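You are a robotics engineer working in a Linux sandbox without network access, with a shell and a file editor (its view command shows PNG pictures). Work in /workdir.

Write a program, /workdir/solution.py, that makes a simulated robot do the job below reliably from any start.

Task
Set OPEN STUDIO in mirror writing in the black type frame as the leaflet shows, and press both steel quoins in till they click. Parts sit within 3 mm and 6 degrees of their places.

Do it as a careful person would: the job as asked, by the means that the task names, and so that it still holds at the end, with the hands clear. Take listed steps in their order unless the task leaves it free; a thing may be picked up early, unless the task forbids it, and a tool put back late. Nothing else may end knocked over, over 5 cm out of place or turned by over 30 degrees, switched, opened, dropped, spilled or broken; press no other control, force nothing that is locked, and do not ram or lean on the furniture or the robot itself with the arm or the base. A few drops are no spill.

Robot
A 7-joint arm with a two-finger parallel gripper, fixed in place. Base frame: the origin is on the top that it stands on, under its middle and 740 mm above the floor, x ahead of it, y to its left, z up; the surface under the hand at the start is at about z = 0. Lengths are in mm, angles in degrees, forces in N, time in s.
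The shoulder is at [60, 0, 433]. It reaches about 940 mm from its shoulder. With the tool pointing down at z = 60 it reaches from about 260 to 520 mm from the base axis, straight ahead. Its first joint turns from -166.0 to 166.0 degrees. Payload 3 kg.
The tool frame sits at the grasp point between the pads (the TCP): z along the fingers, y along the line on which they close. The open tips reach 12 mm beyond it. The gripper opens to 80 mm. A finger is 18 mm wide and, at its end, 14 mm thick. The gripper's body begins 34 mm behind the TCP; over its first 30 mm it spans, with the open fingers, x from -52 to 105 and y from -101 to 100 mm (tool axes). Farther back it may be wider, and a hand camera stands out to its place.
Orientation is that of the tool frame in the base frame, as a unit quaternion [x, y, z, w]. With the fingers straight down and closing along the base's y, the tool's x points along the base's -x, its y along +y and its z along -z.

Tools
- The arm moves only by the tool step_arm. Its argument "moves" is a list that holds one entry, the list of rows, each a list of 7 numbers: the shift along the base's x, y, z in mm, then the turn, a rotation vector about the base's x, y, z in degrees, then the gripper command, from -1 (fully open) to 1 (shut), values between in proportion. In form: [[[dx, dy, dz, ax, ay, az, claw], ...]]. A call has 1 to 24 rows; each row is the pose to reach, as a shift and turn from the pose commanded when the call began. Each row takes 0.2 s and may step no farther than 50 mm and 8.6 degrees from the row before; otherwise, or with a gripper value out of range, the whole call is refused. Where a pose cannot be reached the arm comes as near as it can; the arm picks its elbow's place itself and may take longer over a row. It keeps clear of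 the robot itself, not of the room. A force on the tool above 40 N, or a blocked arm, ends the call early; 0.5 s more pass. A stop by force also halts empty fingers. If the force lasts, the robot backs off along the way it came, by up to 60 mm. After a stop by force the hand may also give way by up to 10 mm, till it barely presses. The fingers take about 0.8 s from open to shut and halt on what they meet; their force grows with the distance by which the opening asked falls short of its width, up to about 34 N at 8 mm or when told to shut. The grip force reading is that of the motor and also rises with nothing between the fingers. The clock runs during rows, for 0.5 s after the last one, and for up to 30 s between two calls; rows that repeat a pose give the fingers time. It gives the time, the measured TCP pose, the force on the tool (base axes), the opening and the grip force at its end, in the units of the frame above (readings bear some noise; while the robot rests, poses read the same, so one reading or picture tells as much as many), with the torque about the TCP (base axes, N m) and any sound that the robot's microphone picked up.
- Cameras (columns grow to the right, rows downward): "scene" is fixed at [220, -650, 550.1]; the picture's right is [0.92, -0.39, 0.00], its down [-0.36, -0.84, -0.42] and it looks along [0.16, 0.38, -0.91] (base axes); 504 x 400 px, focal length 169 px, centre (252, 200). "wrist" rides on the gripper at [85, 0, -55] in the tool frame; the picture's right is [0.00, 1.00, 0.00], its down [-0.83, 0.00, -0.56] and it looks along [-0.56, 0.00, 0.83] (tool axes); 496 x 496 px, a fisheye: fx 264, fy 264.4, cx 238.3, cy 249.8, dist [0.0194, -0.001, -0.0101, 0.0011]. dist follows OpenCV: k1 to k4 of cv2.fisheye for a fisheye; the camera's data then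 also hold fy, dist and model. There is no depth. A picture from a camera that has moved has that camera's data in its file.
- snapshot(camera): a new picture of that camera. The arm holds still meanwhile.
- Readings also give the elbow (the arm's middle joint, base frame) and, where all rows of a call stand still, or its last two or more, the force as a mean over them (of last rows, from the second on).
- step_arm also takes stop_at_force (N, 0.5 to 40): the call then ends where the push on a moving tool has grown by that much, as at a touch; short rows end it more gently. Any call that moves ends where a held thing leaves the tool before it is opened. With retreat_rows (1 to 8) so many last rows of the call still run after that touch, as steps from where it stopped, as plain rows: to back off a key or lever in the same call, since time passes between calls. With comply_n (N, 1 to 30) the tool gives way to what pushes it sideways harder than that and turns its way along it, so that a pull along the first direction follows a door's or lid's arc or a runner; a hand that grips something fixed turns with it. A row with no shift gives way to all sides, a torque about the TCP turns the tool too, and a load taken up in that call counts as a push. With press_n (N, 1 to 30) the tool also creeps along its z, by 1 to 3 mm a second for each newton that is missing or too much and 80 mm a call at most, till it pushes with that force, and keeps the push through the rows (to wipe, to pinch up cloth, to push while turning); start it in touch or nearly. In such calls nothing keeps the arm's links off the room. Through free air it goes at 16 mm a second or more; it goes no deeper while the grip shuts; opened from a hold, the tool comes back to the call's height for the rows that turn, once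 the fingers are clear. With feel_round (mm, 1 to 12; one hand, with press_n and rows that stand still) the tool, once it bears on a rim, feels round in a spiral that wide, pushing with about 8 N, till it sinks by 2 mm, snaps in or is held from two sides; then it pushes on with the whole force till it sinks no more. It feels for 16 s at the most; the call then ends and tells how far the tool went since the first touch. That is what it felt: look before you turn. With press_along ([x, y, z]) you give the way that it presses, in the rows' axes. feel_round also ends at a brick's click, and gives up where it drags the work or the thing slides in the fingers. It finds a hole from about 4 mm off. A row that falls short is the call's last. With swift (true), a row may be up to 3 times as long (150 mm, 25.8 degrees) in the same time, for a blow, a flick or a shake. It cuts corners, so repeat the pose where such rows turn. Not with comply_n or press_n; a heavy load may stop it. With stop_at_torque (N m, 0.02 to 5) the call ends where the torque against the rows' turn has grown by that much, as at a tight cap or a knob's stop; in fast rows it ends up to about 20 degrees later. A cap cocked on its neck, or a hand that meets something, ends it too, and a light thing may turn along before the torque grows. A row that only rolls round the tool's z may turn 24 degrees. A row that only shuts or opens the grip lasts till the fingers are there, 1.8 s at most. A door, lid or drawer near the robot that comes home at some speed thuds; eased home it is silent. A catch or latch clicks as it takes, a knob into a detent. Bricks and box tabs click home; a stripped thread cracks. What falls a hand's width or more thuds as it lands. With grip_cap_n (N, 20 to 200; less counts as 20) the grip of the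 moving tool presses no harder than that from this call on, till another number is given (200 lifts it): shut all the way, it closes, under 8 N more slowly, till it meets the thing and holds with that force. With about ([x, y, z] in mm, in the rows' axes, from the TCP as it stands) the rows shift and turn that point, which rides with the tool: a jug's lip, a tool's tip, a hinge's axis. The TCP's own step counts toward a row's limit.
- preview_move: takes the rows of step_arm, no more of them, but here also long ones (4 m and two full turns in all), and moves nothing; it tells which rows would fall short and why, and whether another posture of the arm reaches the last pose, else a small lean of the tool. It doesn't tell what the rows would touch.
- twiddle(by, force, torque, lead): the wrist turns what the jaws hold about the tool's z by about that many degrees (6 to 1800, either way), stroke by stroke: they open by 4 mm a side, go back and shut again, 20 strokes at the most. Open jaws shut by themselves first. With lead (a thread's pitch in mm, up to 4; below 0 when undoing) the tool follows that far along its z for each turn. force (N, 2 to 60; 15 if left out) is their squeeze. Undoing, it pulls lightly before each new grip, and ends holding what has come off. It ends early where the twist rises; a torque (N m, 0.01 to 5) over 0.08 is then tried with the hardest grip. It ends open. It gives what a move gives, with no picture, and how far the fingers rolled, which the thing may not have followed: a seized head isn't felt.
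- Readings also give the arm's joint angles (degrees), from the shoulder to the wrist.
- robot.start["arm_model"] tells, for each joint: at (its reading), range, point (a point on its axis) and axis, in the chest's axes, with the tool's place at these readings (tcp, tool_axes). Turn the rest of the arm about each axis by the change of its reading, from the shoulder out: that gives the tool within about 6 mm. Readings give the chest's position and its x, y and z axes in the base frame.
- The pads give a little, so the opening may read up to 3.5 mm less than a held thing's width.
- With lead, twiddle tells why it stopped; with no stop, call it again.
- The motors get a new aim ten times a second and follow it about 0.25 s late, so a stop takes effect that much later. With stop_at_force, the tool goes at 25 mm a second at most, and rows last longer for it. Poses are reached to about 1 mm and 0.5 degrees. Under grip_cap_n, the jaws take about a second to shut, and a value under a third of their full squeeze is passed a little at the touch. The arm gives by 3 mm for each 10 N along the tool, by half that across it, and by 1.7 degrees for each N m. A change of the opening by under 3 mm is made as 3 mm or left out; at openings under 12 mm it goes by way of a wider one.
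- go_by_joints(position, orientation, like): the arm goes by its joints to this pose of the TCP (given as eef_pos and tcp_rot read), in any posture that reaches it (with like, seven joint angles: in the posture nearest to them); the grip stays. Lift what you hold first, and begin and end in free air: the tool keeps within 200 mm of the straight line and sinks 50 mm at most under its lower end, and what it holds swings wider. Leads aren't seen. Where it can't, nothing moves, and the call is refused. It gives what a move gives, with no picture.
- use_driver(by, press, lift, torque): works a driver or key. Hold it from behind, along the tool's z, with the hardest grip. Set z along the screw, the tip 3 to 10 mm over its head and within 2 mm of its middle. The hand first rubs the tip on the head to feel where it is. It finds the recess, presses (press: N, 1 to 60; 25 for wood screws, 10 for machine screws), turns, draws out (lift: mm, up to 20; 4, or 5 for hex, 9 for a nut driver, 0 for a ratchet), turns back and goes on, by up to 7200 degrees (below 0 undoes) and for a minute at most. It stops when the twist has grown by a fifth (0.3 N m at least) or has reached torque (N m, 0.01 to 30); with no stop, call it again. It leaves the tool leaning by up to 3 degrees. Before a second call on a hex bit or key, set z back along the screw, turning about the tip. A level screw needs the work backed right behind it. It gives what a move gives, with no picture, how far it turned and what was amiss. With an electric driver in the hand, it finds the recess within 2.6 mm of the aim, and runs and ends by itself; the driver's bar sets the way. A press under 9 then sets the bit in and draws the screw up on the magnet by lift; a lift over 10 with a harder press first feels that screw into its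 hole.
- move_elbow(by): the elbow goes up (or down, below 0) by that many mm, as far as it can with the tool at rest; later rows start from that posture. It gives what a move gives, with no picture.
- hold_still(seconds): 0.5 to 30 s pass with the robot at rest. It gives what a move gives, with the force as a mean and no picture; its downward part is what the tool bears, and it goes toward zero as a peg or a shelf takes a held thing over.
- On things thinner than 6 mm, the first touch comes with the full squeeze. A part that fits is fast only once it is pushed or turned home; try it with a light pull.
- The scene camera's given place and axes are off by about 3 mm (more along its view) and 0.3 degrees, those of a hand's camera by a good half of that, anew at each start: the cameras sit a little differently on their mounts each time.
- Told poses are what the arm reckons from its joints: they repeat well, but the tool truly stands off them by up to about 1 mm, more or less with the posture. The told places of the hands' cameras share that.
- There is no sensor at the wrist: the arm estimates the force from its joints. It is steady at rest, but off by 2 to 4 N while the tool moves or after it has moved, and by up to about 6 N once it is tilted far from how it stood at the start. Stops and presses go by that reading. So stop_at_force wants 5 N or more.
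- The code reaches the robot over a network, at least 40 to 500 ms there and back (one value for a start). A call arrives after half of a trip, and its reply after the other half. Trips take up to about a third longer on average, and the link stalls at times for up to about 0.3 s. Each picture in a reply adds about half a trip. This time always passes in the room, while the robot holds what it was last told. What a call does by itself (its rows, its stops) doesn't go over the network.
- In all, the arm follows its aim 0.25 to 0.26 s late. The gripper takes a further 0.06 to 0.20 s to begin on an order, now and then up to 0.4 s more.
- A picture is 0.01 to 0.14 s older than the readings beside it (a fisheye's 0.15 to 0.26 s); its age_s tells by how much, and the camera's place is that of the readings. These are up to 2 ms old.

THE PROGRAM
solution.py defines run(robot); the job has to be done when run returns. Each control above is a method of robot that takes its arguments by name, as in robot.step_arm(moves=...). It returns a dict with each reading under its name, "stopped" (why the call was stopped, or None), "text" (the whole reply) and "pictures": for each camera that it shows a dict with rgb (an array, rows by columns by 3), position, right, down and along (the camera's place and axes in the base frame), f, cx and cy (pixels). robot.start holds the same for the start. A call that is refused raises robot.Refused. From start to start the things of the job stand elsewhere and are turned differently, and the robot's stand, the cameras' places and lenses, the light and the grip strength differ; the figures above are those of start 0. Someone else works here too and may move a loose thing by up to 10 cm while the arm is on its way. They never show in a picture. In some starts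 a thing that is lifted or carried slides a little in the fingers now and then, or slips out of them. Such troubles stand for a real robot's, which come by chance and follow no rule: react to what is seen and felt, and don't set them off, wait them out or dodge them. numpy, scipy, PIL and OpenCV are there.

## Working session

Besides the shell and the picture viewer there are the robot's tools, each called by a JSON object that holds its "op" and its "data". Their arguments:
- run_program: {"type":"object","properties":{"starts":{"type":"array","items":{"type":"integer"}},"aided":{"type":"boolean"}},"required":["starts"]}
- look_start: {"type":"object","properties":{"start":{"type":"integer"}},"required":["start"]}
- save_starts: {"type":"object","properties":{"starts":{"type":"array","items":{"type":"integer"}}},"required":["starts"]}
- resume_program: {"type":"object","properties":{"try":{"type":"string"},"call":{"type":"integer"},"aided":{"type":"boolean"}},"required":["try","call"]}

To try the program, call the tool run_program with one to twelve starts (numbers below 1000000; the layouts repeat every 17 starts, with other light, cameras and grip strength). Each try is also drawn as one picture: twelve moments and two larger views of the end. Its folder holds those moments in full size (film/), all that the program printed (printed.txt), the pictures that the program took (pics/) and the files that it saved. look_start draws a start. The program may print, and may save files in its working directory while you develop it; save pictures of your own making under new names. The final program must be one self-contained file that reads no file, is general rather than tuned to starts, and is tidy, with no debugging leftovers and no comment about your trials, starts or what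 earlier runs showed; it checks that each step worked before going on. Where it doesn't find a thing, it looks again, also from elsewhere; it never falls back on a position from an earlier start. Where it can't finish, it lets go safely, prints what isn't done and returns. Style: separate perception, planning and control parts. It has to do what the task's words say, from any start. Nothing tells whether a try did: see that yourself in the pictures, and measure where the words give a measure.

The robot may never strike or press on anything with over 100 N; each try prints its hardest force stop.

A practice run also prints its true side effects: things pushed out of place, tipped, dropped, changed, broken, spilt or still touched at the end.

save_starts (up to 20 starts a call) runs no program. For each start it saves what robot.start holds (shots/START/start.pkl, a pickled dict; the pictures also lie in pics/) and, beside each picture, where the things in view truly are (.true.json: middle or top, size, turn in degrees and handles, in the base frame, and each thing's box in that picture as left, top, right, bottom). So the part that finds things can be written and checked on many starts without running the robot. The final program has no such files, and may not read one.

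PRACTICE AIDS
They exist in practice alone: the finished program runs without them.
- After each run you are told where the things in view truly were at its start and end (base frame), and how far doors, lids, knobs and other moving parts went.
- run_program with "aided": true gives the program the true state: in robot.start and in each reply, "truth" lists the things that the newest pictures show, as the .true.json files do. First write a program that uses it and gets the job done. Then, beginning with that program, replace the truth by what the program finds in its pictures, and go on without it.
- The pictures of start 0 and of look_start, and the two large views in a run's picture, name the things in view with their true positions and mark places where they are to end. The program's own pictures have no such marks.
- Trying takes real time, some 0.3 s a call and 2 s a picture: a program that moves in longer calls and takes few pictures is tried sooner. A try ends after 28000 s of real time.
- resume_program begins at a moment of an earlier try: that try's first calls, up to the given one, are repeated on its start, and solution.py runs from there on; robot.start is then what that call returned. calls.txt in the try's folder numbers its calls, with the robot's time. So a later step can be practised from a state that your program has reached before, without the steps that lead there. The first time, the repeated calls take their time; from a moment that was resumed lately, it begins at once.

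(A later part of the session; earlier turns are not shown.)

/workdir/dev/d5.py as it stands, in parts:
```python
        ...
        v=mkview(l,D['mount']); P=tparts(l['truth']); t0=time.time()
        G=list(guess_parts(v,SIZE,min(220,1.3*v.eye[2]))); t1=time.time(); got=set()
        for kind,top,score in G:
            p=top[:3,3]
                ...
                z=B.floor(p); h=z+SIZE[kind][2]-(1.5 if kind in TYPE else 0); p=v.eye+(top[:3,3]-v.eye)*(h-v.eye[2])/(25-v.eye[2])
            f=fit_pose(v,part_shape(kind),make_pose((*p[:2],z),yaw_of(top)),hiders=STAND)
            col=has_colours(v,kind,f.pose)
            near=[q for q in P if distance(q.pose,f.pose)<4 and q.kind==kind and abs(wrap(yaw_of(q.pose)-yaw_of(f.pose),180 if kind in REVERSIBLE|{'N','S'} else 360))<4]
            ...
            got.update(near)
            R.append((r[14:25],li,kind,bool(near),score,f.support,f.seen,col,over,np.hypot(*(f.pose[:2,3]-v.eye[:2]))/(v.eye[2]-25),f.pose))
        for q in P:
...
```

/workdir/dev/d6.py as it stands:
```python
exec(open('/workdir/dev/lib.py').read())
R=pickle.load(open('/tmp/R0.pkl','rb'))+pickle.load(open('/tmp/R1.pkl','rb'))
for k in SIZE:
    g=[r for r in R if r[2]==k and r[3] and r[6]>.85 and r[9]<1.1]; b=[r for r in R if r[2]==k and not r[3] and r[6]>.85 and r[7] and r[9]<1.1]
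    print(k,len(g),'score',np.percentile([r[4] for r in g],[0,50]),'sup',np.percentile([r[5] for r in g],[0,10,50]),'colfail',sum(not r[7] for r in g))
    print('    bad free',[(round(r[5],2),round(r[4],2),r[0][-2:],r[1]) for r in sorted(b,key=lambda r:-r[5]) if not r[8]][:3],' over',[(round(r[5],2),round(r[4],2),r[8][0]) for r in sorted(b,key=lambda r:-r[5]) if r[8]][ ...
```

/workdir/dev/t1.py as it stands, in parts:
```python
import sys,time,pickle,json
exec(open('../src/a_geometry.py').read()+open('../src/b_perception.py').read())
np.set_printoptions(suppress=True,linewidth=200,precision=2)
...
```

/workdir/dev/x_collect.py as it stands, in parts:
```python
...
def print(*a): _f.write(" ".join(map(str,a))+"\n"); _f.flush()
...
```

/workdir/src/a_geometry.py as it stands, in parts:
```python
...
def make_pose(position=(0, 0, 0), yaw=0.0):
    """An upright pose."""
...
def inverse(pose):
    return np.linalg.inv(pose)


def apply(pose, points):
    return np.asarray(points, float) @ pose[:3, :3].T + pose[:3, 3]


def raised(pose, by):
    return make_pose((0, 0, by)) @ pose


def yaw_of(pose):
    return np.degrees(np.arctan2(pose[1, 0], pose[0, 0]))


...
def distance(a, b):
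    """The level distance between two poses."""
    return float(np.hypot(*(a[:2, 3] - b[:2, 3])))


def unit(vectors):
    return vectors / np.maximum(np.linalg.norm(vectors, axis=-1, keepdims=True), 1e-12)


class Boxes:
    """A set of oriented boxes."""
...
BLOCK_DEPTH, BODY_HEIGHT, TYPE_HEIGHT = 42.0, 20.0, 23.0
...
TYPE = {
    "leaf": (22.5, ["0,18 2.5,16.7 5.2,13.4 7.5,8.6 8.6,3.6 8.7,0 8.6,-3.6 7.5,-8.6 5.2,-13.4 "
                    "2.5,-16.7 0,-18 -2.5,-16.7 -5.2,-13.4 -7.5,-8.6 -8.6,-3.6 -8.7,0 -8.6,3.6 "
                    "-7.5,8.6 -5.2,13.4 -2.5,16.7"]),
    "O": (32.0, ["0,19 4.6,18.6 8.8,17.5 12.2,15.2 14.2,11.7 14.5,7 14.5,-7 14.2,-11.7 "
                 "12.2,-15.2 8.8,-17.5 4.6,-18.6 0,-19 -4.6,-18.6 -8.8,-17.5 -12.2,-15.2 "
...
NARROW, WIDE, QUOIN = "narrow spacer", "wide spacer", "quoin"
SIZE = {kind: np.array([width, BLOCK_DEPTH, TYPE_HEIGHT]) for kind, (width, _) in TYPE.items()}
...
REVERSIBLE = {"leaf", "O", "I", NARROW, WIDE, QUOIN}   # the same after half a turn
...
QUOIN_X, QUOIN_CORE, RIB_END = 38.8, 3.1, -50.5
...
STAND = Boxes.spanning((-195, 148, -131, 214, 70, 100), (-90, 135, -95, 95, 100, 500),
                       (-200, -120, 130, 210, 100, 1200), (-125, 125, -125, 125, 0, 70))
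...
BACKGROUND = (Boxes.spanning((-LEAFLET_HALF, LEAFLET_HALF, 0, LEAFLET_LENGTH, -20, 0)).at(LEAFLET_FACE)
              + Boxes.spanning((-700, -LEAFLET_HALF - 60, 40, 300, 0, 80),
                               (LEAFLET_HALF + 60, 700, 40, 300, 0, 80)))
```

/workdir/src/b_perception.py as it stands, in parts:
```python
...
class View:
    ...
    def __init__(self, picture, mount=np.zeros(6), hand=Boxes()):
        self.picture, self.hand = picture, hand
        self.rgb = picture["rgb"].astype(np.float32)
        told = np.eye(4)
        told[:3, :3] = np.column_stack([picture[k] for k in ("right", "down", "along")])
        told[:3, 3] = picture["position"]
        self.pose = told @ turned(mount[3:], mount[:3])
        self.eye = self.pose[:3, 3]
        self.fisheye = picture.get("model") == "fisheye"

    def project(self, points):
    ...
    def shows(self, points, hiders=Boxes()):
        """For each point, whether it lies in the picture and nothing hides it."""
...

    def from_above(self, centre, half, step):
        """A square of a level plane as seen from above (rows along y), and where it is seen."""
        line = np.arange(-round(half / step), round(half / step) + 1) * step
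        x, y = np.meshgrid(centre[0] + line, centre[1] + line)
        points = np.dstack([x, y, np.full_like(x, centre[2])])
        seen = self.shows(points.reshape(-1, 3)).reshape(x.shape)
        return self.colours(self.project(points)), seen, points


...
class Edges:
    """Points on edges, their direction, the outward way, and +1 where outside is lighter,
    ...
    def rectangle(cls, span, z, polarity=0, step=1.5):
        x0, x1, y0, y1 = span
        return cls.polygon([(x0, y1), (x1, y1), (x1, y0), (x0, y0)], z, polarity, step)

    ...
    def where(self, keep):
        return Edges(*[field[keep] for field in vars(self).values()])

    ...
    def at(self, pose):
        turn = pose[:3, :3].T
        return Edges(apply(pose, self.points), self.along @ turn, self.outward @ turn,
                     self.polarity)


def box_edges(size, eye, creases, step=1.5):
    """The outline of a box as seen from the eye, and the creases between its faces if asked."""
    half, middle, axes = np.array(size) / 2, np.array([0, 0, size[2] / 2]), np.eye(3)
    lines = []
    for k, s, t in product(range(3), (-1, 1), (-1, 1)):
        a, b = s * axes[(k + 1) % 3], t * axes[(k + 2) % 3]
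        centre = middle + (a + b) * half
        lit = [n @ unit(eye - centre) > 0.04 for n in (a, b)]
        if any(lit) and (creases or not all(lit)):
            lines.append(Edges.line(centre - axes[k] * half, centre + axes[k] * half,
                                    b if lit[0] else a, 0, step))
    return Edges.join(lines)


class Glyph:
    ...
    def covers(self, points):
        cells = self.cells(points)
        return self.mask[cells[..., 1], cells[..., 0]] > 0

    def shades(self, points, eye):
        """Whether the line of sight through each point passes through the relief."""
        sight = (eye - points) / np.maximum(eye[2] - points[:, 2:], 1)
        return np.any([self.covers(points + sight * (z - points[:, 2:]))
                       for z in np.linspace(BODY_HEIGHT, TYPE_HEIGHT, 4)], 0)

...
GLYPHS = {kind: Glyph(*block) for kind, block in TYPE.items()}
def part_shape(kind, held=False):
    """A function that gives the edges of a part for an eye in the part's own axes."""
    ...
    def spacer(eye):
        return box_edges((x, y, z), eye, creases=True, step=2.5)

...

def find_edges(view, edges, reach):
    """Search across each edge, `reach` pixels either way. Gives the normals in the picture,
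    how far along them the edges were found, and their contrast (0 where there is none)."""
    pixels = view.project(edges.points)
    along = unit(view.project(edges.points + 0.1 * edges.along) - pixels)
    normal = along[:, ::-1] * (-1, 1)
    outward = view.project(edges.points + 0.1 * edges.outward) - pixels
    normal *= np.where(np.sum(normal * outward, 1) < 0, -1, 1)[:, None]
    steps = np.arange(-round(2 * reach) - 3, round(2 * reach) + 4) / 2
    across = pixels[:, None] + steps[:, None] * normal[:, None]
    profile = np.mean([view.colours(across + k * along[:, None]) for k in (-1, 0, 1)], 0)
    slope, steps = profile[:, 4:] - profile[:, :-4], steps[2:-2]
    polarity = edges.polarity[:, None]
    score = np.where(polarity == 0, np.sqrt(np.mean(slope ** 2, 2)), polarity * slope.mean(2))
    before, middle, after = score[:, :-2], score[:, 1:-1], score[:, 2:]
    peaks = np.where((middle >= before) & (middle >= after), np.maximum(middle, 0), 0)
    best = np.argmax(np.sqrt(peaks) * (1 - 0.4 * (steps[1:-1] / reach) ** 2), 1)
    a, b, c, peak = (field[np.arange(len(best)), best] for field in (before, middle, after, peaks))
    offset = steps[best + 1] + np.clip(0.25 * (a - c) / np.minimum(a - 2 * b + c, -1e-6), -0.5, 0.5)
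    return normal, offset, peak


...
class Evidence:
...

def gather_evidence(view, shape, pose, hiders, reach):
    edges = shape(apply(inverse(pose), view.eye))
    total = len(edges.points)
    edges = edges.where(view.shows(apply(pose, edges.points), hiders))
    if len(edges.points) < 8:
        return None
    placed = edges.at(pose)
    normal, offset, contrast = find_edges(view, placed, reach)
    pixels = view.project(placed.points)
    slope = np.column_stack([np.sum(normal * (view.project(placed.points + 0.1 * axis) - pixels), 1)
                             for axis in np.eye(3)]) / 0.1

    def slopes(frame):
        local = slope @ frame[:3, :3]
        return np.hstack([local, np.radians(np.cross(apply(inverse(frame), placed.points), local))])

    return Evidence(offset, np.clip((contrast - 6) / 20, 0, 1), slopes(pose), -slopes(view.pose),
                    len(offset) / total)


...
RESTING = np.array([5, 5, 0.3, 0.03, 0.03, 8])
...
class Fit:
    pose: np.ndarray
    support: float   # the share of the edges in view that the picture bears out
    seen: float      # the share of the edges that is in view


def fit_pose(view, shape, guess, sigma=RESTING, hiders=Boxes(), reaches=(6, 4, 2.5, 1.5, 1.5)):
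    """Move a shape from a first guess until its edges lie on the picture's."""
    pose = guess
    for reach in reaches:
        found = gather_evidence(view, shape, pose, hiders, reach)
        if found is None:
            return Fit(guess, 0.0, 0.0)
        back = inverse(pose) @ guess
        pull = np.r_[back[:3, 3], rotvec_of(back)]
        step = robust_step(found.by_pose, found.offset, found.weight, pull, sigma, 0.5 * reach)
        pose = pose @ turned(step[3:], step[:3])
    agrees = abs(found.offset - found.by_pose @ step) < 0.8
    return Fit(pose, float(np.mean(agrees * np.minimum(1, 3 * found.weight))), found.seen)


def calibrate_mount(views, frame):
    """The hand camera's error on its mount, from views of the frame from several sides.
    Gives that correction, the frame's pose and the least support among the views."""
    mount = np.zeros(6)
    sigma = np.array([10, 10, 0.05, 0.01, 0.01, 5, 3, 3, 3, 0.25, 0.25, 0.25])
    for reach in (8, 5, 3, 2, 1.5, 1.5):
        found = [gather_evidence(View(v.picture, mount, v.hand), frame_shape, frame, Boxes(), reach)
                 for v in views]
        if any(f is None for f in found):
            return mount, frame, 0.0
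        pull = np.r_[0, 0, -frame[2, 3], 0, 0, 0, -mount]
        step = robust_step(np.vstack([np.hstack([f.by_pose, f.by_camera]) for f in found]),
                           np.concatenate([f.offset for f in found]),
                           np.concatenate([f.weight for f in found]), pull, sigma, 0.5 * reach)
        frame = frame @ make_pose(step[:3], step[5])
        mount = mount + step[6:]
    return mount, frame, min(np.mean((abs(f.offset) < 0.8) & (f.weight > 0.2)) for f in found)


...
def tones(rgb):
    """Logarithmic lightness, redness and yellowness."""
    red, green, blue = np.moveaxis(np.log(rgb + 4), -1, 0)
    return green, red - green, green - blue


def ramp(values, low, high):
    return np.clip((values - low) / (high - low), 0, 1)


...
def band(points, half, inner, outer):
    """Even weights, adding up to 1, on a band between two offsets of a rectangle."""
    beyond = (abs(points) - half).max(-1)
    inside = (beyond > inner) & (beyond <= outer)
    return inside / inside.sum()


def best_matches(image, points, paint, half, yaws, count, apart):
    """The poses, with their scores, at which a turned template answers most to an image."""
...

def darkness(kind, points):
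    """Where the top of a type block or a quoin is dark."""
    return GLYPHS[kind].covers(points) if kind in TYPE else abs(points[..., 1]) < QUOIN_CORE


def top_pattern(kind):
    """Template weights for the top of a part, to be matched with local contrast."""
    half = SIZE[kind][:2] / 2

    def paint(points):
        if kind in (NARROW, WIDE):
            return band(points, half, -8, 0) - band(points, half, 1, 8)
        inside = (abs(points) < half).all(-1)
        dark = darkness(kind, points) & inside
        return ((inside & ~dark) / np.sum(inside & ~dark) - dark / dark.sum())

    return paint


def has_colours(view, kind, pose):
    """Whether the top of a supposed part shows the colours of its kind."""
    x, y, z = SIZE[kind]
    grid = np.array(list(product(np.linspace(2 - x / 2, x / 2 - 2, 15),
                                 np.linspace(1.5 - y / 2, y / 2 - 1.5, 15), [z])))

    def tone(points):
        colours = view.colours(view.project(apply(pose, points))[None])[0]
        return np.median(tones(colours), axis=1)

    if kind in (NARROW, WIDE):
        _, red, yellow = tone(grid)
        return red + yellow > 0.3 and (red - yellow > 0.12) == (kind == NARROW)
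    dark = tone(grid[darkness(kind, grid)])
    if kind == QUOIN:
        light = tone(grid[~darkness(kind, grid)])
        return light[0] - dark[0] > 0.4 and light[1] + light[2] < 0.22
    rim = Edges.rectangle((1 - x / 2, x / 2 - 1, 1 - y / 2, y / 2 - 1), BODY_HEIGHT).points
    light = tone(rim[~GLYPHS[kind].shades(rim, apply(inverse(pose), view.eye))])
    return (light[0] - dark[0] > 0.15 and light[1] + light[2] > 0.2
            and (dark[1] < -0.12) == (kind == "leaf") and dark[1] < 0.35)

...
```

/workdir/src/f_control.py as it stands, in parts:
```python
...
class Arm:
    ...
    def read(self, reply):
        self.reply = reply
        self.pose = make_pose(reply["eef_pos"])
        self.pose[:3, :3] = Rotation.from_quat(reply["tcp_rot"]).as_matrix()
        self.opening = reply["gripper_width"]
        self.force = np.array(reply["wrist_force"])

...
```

```bash
cd /workdir && python3 - <<'E'
p='src/b_perception.py'; s=open(p).read()
# denser sampling of short box edges
s=s.replace('''def box_edges(size, eye, creases, step=1.5):''','''def box_edges(size, eye, creases):''')
s=s.replace('''b if lit[0] else a, 0, step))''','''b if lit[0] else a, 0, size[k] / (40 if size[k] > 99 else 14)))''')
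s=s.replace("return box_edges((x, y, z), eye, creases=True, step=2.5)","return box_edges((x, y, z), eye, creases=True)")
old=s[s.index("def find_edges("):s.index("    steps = np.arange(-round(2 * reach)")]
s=s.replace(old,'''def edge_axes(view, edges):
    """The pixels of edge points, and the ways along and out across them in the picture."""
    pixels = view.project(edges.points)
    along = unit(view.project(edges.points + 0.1 * edges.along) - pixels)
    normal = along[:, ::-1] * (-1, 1)
    outward = view.project(edges.points + 0.1 * edges.outward) - pixels
    return pixels, along, normal * np.where(np.sum(normal * outward, 1) < 0, -1, 1)[:, None]


def edge_contrast(change, polarity):
    """How strong an edge is, from the change of colour across it."""
    return np.where(polarity == 0, np.sqrt(np.mean(change ** 2, -1)), polarity * change.mean(-1))


def find_edges(view, edges, reach):
    """Search across each edge, `reach` pixels either way. Gives the normals in the picture,
    how far along them the edges were found, and their contrast (0 where there is none)."""
    pixels, along, normal = edge_axes(view, edges)
''')
s=s.replace('''    slope, steps = profile[:, 4:] - profile[:, :-4], steps[2:-2]
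    polarity = edges.polarity[:, None]
    score = np.where(polarity == 0, np.sqrt(np.mean(slope ** 2, 2)), polarity * slope.mean(2))
''','''    score, steps = edge_contrast(profile[:, 4:] - profile[:, :-4], edges.polarity[:, None]), steps[2:-2]
''')
s=s.replace('''def gather_evidence(view, shape, pose, hiders, reach):
    edges = shape(apply(inverse(pose), view.eye))
    total = len(edges.points)
    edges = edges.where(view.shows(apply(pose, edges.points), hiders))
    if len(edges.points) < 8:
        return None
    placed = edges.at(pose)
''','''def edges_in_view(view, shape, pose, hiders):
    """The edges of a shape that the camera sees, and which share of them that is."""
    edges = shape(apply(inverse(pose), view.eye)).at(pose)
    shown = view.shows(edges.points, hiders)
    return edges.where(shown), shown.mean() if shown.sum() >= 8 else 0.0


def gather_evidence(view, shape, pose, hiders, reach):
    placed, seen = edges_in_view(view, shape, pose, hiders)
    if not seen:
        return None
''')
s=s.replace('''-slopes(view.pose),
                    len(offset) / total)''','''-slopes(view.pose),
                    seen)''')
s=s.replace('''def calibrate_mount(''','''def best_shift(view, shape, guess, hiders, span):
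    """The guess, shifted by up to `span` (along its x, y, z) to where the edges are strongest."""
    edges, seen = edges_in_view(view, shape, guess, hiders)
    if not seen:
        return guess
    shifts = np.array(list(product(*[np.arange(-s, s + 0.1) for s in span])))
    pixels = view.project(edges.points + (shifts @ guess[:3, :3].T)[:, None])
    normal = 1.2 * edge_axes(view, edges)[2]
    change = view.colours(pixels + normal) - view.colours(pixels - normal)
    score = np.tanh(edge_contrast(change, edges.polarity) / 35).mean(1)
    return guess @ make_pose(shifts[np.argmax(score)])


def fit_part(view, kind, guess, hiders=Boxes(), span=(4, 4, 0)):
    """The pose of a resting part near a guess."""
    shape = part_shape(kind)
    return fit_pose(view, shape, best_shift(view, shape, guess, hiders, span), RESTING, hiders,
                    (4, 2.5, 1.5, 1.5))


def calibrate_mount(''')
s=s[:s.index("def darkness(")]+'''def darkness(kind, points):
    """Where the top of a type block or a quoin is dark."""
    return GLYPHS[kind].covers(points) if kind in TYPE else abs(points[..., 1]) < QUOIN_CORE


def top_pattern(kind):
    """Template weights for the top of a part: positive where it is light."""
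    half = SIZE[kind][:2] / 2

    def paint(points):
        if kind in (NARROW, WIDE):
            return band(points, half, -8, 0) - band(points, half, 1, 8)
        inside = (abs(points) < half).all(-1)
        dark = darkness(kind, points) & inside
        return (inside & ~dark) / np.sum(inside & ~dark) - dark / dark.sum()

    return paint


def has_colours(view, kind, pose):
    """Whether the top of a supposed part shows the colours of its kind."""
    x, y, z = SIZE[kind]
    grid = np.array(list(product(np.linspace(2 - x / 2, x / 2 - 2, 15),
                                 np.linspace(1.5 - y / 2, y / 2 - 1.5, 15), [z])))

    def tone(points):
        colours = view.colours(view.project(apply(pose, points))[None])[0]
        return np.median(tones(colours), axis=1)

    if kind in (NARROW, WIDE):
        _, red, yellow = tone(grid)
        return red + yellow > 0.3 and (red - yellow > 0.12) == (kind == NARROW)
    dark = tone(grid[darkness(kind, grid)])
    if kind == QUOIN:
        light = tone(grid[~darkness(kind, grid)])
        return light[0] - dark[0] > 0.4 and light[1] + light[2] < 0.22
    rim = Edges.rectangle((1 - x / 2, x / 2 - 1, 1 - y / 2, y / 2 - 1), BODY_HEIGHT).points
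    light = tone(rim[~GLYPHS[kind].shades(rim, apply(inverse(pose), view.eye))])
    return (light[0] - dark[0] > 0.15 and light[1] + light[2] > 0.2
            and (dark[1] < -0.12) == (kind == "leaf") and dark[1] + dark[2] < 0.5)


def guess_parts(view, kinds, hiders):
    """Rough poses, as kind and pose of the top, for parts around the point under the camera."""
    height = TYPE_HEIGHT + 2
    rgb, seen, points = view.from_above((*view.eye[:2], height), min(1.4 * view.eye[2], 230), 1.5,
                                        hiders)
    light, red, yellow = tones(rgb)
    contrast = np.tanh((light + red - cv2.GaussianBlur(light + red, (0, 0), 4)) / 0.15)
    grey = ramp(cv2.GaussianBlur(red + yellow, (0, 0), 1), 0.5, 0.2)
    inked = np.where(contrast > 0, contrast, contrast * grey)
    features = {NARROW: [red - yellow], WIDE: [contrast, red + yellow],
                QUOIN: [np.where(contrast > 0, contrast * (2 * grey - 1), inked)]}
    for kind in kinds:
        half = np.hypot(*SIZE[kind][:2]) / 2 + (8 if kind in (NARROW, WIDE) else 0)
        yaws = np.arange(0, 180 if kind in REVERSIBLE else 360, min(7.5, 220 / half))
        for image in features.get(kind, [inked]):
            image = np.where(seen, image, np.median(image[seen]))
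            for pose, _ in best_matches(image, points, top_pattern(kind), half, yaws, 4, 14):
                yield kind, raised(pose, height)
'''
s=s.replace("def from_above(self, centre, half, step):","def from_above(self, centre, half, step, hiders=Boxes()):").replace("seen = self.shows(points.reshape(-1, 3)).reshape(x.shape)","seen = self.shows(points.reshape(-1, 3), hiders).reshape(x.shape)")
open(p,'w').write(s)
p='dev/d5.py'; s=open(p).read()
s=s.replace("G=list(guess_parts(v,SIZE,min(220,1.3*v.eye[2])))","H=STAND+BACKGROUND.at(B.leaflet); G=list(guess_parts(v,SIZE,H))").replace("for kind,top,score in G:","for kind,top in G:\n            score=0").replace("f=fit_pose(v,part_shape(kind),make_pose((*p[:2],z),yaw_of(top)),hiders=STAND)","f=fit_part(v,kind,make_pose((*p[:2],z),yaw_of(top)),H,(12,6,0) if kind in (NARROW,WIDE) else (3,3,0))")
open(p,'w').write(s)
p='dev/d6.py'; s=open(p).read()
s+='''
W=[]
for r in R:
    if r[3] and r[6]>.85 and r[9]<1.1:
        best=max(q[5] for q in R if q[:3]==r[:3] and q[3] and distance(q[10],r[10])<5)
        o=[q for q in R if q[:2]==r[:2] and not q[3] and q[7] and q[6]>.85 and distance(q[10],r[10])<20]
        if o: q=max(o,key=lambda q:q[5]); W.append((round(best-q[5],2),r[2],q[2],round(best,2),r[0][-2:],r[1],round(float(r[9]),2)))
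print(sorted(set(W))[:14])
'''
open(p,'w').write(s)
E
export OMP_NUM_THREADS=1; (python3 dev/d5.py 0 > /tmp/o0 & python3 dev/d5.py 1 > /tmp/o1; wait); cat /tmp/o0 /tmp/o1 | grep miss; tail -1 /tmp/o0; python3 dev/d6.py | sed 's/, 0,/,/g; s/score [^s]*//'
```

```text
miss 007_start17 5 survey T 0.29
miss 007_start17 5 survey I 0.95
miss 007_start17 6 survey T 0.6
miss 007_start17 8 survey narrow spacer 0.75
miss 008_start21 8 survey narrow spacer 0.78
miss 008_start21 15 hover I I 0.91
miss 008_start26 8 survey narrow spacer 0.71
miss 008_start20 5 survey I 1.09
miss 008_start20 8 survey narrow spacer 0.77
miss 008_start25 8 survey narrow spacer 0.77
miss 008_start28 5 survey I 0.75
miss 008_start31 8 survey narrow spacer 0.73
/workdir/runs/008_start30/log.pkl 3.6 0.8
leaf 40 sup [0.38 0.88 0.98] colfail 0
    bad free []  over []
O 33 sup [0.68 0.89 0.96] colfail 0
    bad free [(0.44, '31', 5), (0.35, '31', 12), (0.32, '17', 8)]  over [(0.82, 'D'), (0.77, 'D'), (0.76, 'D')]
P 19 sup [0.62 0.75 0.87] colfail 0
    bad free [(0.75, '21', 8), (0.59, '19', 5), (0.53, '17', 12)]  over [(0.7, 'E'), (0.66, 'U'), (0.65, 'T')]
E 13 sup [0.66 0.81 0.9 ] colfail 0
    bad free [(0.59, '17', 6), (0.58, '17', 5), (0.57, '19', 5)]  over [(0.69, 'P'), (0.65, 'P'), (0.62, 'P')]
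N 18 sup [0.64 0.8  0.91] colfail 0
    bad free [(0.33, '18', 12)]  over [(0.5, 'D'), (0.48, 'U'), (0.47, 'D')]
S 18 sup [0.74 0.78 0.91] colfail 0
    bad free [(0.46, '21', 8), (0.35, '21', 7), (0.28, '25', 7)]  over [(0.46, 'U'), (0.44, 'O'), (0.43, 'U')]
T 17 sup [0.91 0.93 0.98] colfail 0
    bad free [(0.71, '18', 5), (0.7, '25', 8), (0.7, '17', 6)]  over [(0.8, 'U'), (0.77, 'U'), (0.76, 'U')]
U 22 sup [0.65 0.77 0.95] colfail 1
    bad free [(0.38, '31', 12), (0.37, '17', 12), (0.31, '31', 6)]  over [(0.83, 'D'), (0.79, 'D'), (0.78, 'D')]
D 16 sup [0.73 0.84 0.94] colfail 0
    bad free [(0.36, '17', 8), (0.29, '18', 12), (0.26, '31', 6)]  over [(0.9, 'O'), (0.89, 'O'), (0.89, 'O')]
I 13 sup [0.94 0.97 1.  ] colfail 0
    bad free [(0.85, '28', 5), (0.84, '30', 6), (0.82, '18', 6)]  over [(0.7, 'P'), (0.64, 'P'), (0.59, 'P')]
narrow spacer 33 sup [0.47 0.63 0.8 ] colfail 0
    bad free [(0.75, '20', 7), (0.75, '20', 7), (0.74, '21', 7)]  over [(0.69, 'narrow spacer'), (0.67, 'narrow spacer'), (0.67, 'narrow spacer')]
wide spacer 43 sup [0.67 0.72 0.88] colfail 0
    bad free [(0.77, '30', 7), (0.77, '30', 7), (0.76, '19', 7)]  over [(0.78, 'wide spacer'), (0.77, 'wide spacer'), (0.72, 'wide spacer')]
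quoin 28 sup [0.14 0.8  1.  ] colfail 2
    bad free [(0.74, '20', 7), (0.73, '21', 7), (0.72, '26', 7)]  over [(0.71, 'quoin'), (0.71, 'quoin'), (0.66, 'quoin')]
[(-0.01, 'U', 'T', 0.79, '18', 7, 0.66), (0.03, 'O', 'D', 0.68, '31', 7, 0.85), (0.05, 'O', 'D', 0.88, '26', 8, 0.61), (0.06, 'O', 'D', 0.89, '18', 6, 0.63), (0.07, 'O', 'D', 0.89, '18', 5, 0.23), (0.09, 'O', 'D', 0.97, '19', 6, 0.64), (0.1, 'O', 'D', 0.99, '21', 6, 0.64), (0.1, 'O', 'D', 0.99, '31', 6, 0.82), (0.1, 'O', 'D', 1.0, '30', 6, 0.64), (0.11, 'D', 'O', 0.93, '25', 5, 0.35), (0.11, 'D', 'U', 0.85, '30', 6, 1.06), (0.11, 'D', 'U', 0.88, '18', 6, 1.05), (0.11, 'O', 'D', 0.92, '21', 5, 0.23), (0.11, 'O', 'D', 1.0, '20', 7, 0.57)]
```

```bash
cd /workdir && python3 - <<'E'
p='src/b_perception.py'; s=open(p).read()
s=s.replace('''    agrees = abs(found.offset - found.by_pose @ step) < 0.8
    return Fit(pose, float(np.mean(agrees * np.minimum(1, 3 * found.weight))), found.seen)
''','''    agrees = (abs(found.offset - found.by_pose @ step) < 0.9) * np.minimum(1, 3 * found.weight)
    telling = unit(found.by_pose[:, :2]) ** 2
    along_x, along_y = agrees @ telling / np.maximum(telling.sum(0), 1)
    return Fit(pose, float(np.sqrt(along_x * along_y)), found.seen)
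''')
s=s.replace("    support: float   # the share of the edges in view that the picture bears out","    support: float   # how well the picture bears out the edges in view, both ways, from 0 to 1")
s=s.replace("grey = ramp(cv2.GaussianBlur(red + yellow, (0, 0), 1), 0.5, 0.2)\n    inked = np.where(contrast > 0, contrast, contrast * grey)","warmth = cv2.GaussianBlur(red + yellow, (0, 0), 1)\n    inked = np.where(contrast > 0, contrast, contrast * ramp(warmth, 0.7, 0.35))")
s=s.replace("contrast * (2 * grey - 1), inked)","contrast * (2 * ramp(warmth, 0.5, 0.2) - 1), inked)")
a=s.index("def has_colours(");b=s.index("def guess_parts(")
s=s[:a]+'''def likeness(view, kind, pose, hiders):
    """How well the top of a supposed part shows the colours of its kind, from 0 to 1."""
    x, y, z = SIZE[kind]
    grid = np.array(list(product(np.arange(0.8 - x / 2, x / 2 - 0.5),
                                 np.arange(0.8 - y / 2, y / 2 - 0.5), [min(z, BODY_HEIGHT)])))
    grid = grid[view.shows(apply(pose, grid), hiders)]
    if len(grid) < 100:
        return 0.0
    light, red, yellow = tones(view.colours(view.project(apply(pose, grid))[None])[0])
    warmth = red + yellow
    if kind in (NARROW, WIDE):
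        return float(np.median(warmth) > 0.3 and (np.median(red - yellow) > 0.12) == (kind == NARROW))
    dark = (darkness(kind, grid) if kind == QUOIN else
            GLYPHS[kind].shades(grid, apply(inverse(pose), view.eye)))
    if dark.all() or not dark.any() or (np.median(warmth[~dark]) < 0.22) != (kind == QUOIN):
        return 0.0
    if kind in TYPE and (np.median(red[dark]) < -0.12) != (kind == "leaf"):
        return 0.0
    return max(0.0, np.corrcoef(light + (warmth if kind in TYPE else 0), ~dark)[0, 1])


'''+s[b:]
open(p,'w').write(s)
p='dev/d5.py'; s=open(p).read()
s=s.replace("col=has_colours(v,kind,f.pose)","col=score=likeness(v,kind,f.pose,H)").replace("(12,6,0)","(24,7,0)")
s=s.replace("R.append((r[14:25],li,kind,bool(near),score,f.support,","R.append((r[14:25],li,kind,bool(near),score,f.support*score,")
open(p,'w').write(s)
E
export OMP_NUM_THREADS=1; (python3 dev/d5.py 0 > /tmp/o0 & python3 dev/d5.py 1 > /tmp/o1; wait); cat /tmp/o0 /tmp/o1 | grep miss; tail -1 /tmp/o0; python3 dev/d6.py | sed 's/np.float64//g; s/np.float32//g'
```

```text
miss 007_start17 8 survey narrow spacer 0.75
miss 007_start17 9 hover U U 0.92
miss 008_start21 15 hover I I 0.91
miss 008_start26 8 survey narrow spacer 0.71
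miss 008_start18 6 survey I 0.53
miss 008_start20 8 survey narrow spacer 0.77
miss 008_start25 8 survey narrow spacer 0.77
miss 008_start28 5 survey I 0.75
miss 008_start31 8 survey narrow spacer 0.73
/workdir/runs/008_start30/log.pkl 3.4 1.0
leaf 39 score [0.85 0.92] sup [0.79 0.82 0.89] colfail 0
    bad free []  over []
O 33 score [0.75 0.87] sup [0.52 0.77 0.84] colfail 0
    bad free [((0.15), (0.48), '17', 8), ((0.14), (0.36), '21', 6), ((0.14), (0.43), '25', 8)]  over [((0.69), (0.82), 'D'), ((0.62), (0.78), 'D'), ((0.62), (0.79), 'D')]
P 19 score [0.81 0.89] sup [0.57 0.63 0.8 ] colfail 0
    bad free [((0.39), (0.56), '21', 8), ((0.31), (0.53), '26', 5), ((0.29), (0.78), '25', 8)]  over [((0.36), (0.5), 'E'), ((0.34), (0.55), 'E'), ((0.34), (0.54), 'E')]
E 13 score [0.84 0.88] sup [0.57 0.71 0.79] colfail 0
    bad free [((0.26), (0.55), '21', 8), ((0.24), (0.57), '17', 6), ((0.23), (0.48), '17', 5)]  over [((0.36), (0.54), 'T'), ((0.35), (0.58), 'T'), ((0.34), (0.62), 'T')]
N 18 score [0.73 0.8 ] sup [0.52 0.62 0.75] colfail 0
    bad free [((0.12), (0.33), '18', 12), ((0.09), (0.26), '21', 9), ((0.06), (0.21), '21', 12)]  over [((0.26), (0.54), 'U'), ((0.22), (0.46), 'U'), ((0.22), (0.51), 'D')]
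S 18 score [0.77 0.85] sup [0.6  0.62 0.77] colfail 0
    bad free [((0.19), (0.39), '21', 8), ((0.16), (0.45), '21', 7), ((0.14), (0.35), '30', 5)]  over [((0.26), (0.56), 'U'), ((0.25), (0.52), 'P'), ((0.24), (0.61), 'U')]
T 19 score [0.88 0.91] sup [0.81 0.84 0.9 ] colfail 0
    bad free [((0.47), (0.67), '21', 5), ((0.44), (0.67), '18', 5), ((0.42), (0.69), '28', 5)]  over [((0.54), (0.7), 'U'), ((0.52), (0.79), 'T'), ((0.5), (0.67), 'U')]
U 21 score [0.57 0.84] sup [0.46 0.62 0.79] colfail 0
    bad free [((0.17), (0.34), '18', 5), ((0.16), (0.38), '30', 6), ((0.13), (0.24), '21', 7)]  over [((0.64), (0.73), 'D'), ((0.61), (0.73), 'D'), ((0.61), (0.74), 'D')]
D 16 score [0.71 0.82] sup [0.54 0.64 0.79] colfail 0
    bad free [((0.2), (0.48), '25', 8), ((0.16), (0.44), '17', 8), ((0.11), (0.29), '30', 6)]  over [((0.71), (0.8), 'O'), ((0.7), (0.8), 'O'), ((0.68), (0.8), 'O')]
I 14 score [0.7  0.87] sup [0.7  0.76 0.87] colfail 0
    bad free [((0.56), (0.85), '31', 6), ((0.51), (0.78), '18', 6), ((0.43), (0.91), '18', 12)]  over [((0.58), (0.72), 'P'), ((0.51), (0.72), 'P'), ((0.51), (0.72), 'P')]
narrow spacer 58 score [1. 1.] sup [0.52 0.71 0.84] colfail 0
    bad free [(0.65, 1.0, '20', 7), (0.64, 1.0, '21', 7), (0.64, 1.0, '25', 7)]  over [(0.3, 1.0, 'narrow spacer'), (0.3, 1.0, 'narrow spacer'), (0.3, 1.0, 'narrow spacer')]
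wide spacer 64 score [1. 1.] sup [0.64 0.71 0.9 ] colfail 0
    bad free [(0.67, 1.0, '30', 7), (0.65, 1.0, '18', 7), (0.64, 1.0, '20', 7)]  over [(0.33, 1.0, 'wide spacer'), (0.29, 1.0, 'wide spacer'), (0.25, 1.0, 'wide spacer')]
quoin 29 score [0.   0.87] sup [0.   0.59 0.84] colfail 2
    bad free [((0.32), (0.63), '20', 7), ((0.26), (0.46), '26', 7), ((0.21), (0.7), '21', 12)]  over [((0.22), (0.42), 'quoin'), ((0.16), (0.67), 'quoin'), ((0.16), (0.63), 'quoin')]
[((-0.08), 'quoin', 'U', 0.0, '19', 8, 1.04), ((0.09), 'D', 'O', (0.63), '30', 6, 1.06), ((0.09), 'D', 'O', (0.65), '17', 6, 0.95), ((0.11), 'O', 'D', (0.52), '31', 7, 0.85), ((0.12), 'U', 'T', (0.62), '18', 7, 0.66), ((0.13), 'D', 'U', (0.73), '18', 6, 1.05), ((0.14), 'D', 'O', (0.54), '19', 6, 1.05), ((0.14), 'D', 'O', (0.73), '17', 5, 0.32), ((0.14), 'D', 'O', (0.83), '25', 5, 0.35), ((0.14), 'D', 'U', (0.79), '21', 6, 1.06), ((0.15), 'D', 'O', (0.69), '18', 5, 0.32), ((0.15), 'O', 'D', (0.83), '31', 6, 0.82), ((0.15), 'U', 'I', (0.54), '31', 9, 0.92), ((0.16), 'O', 'D', (0.81), '26', 8, 0.61)]
```

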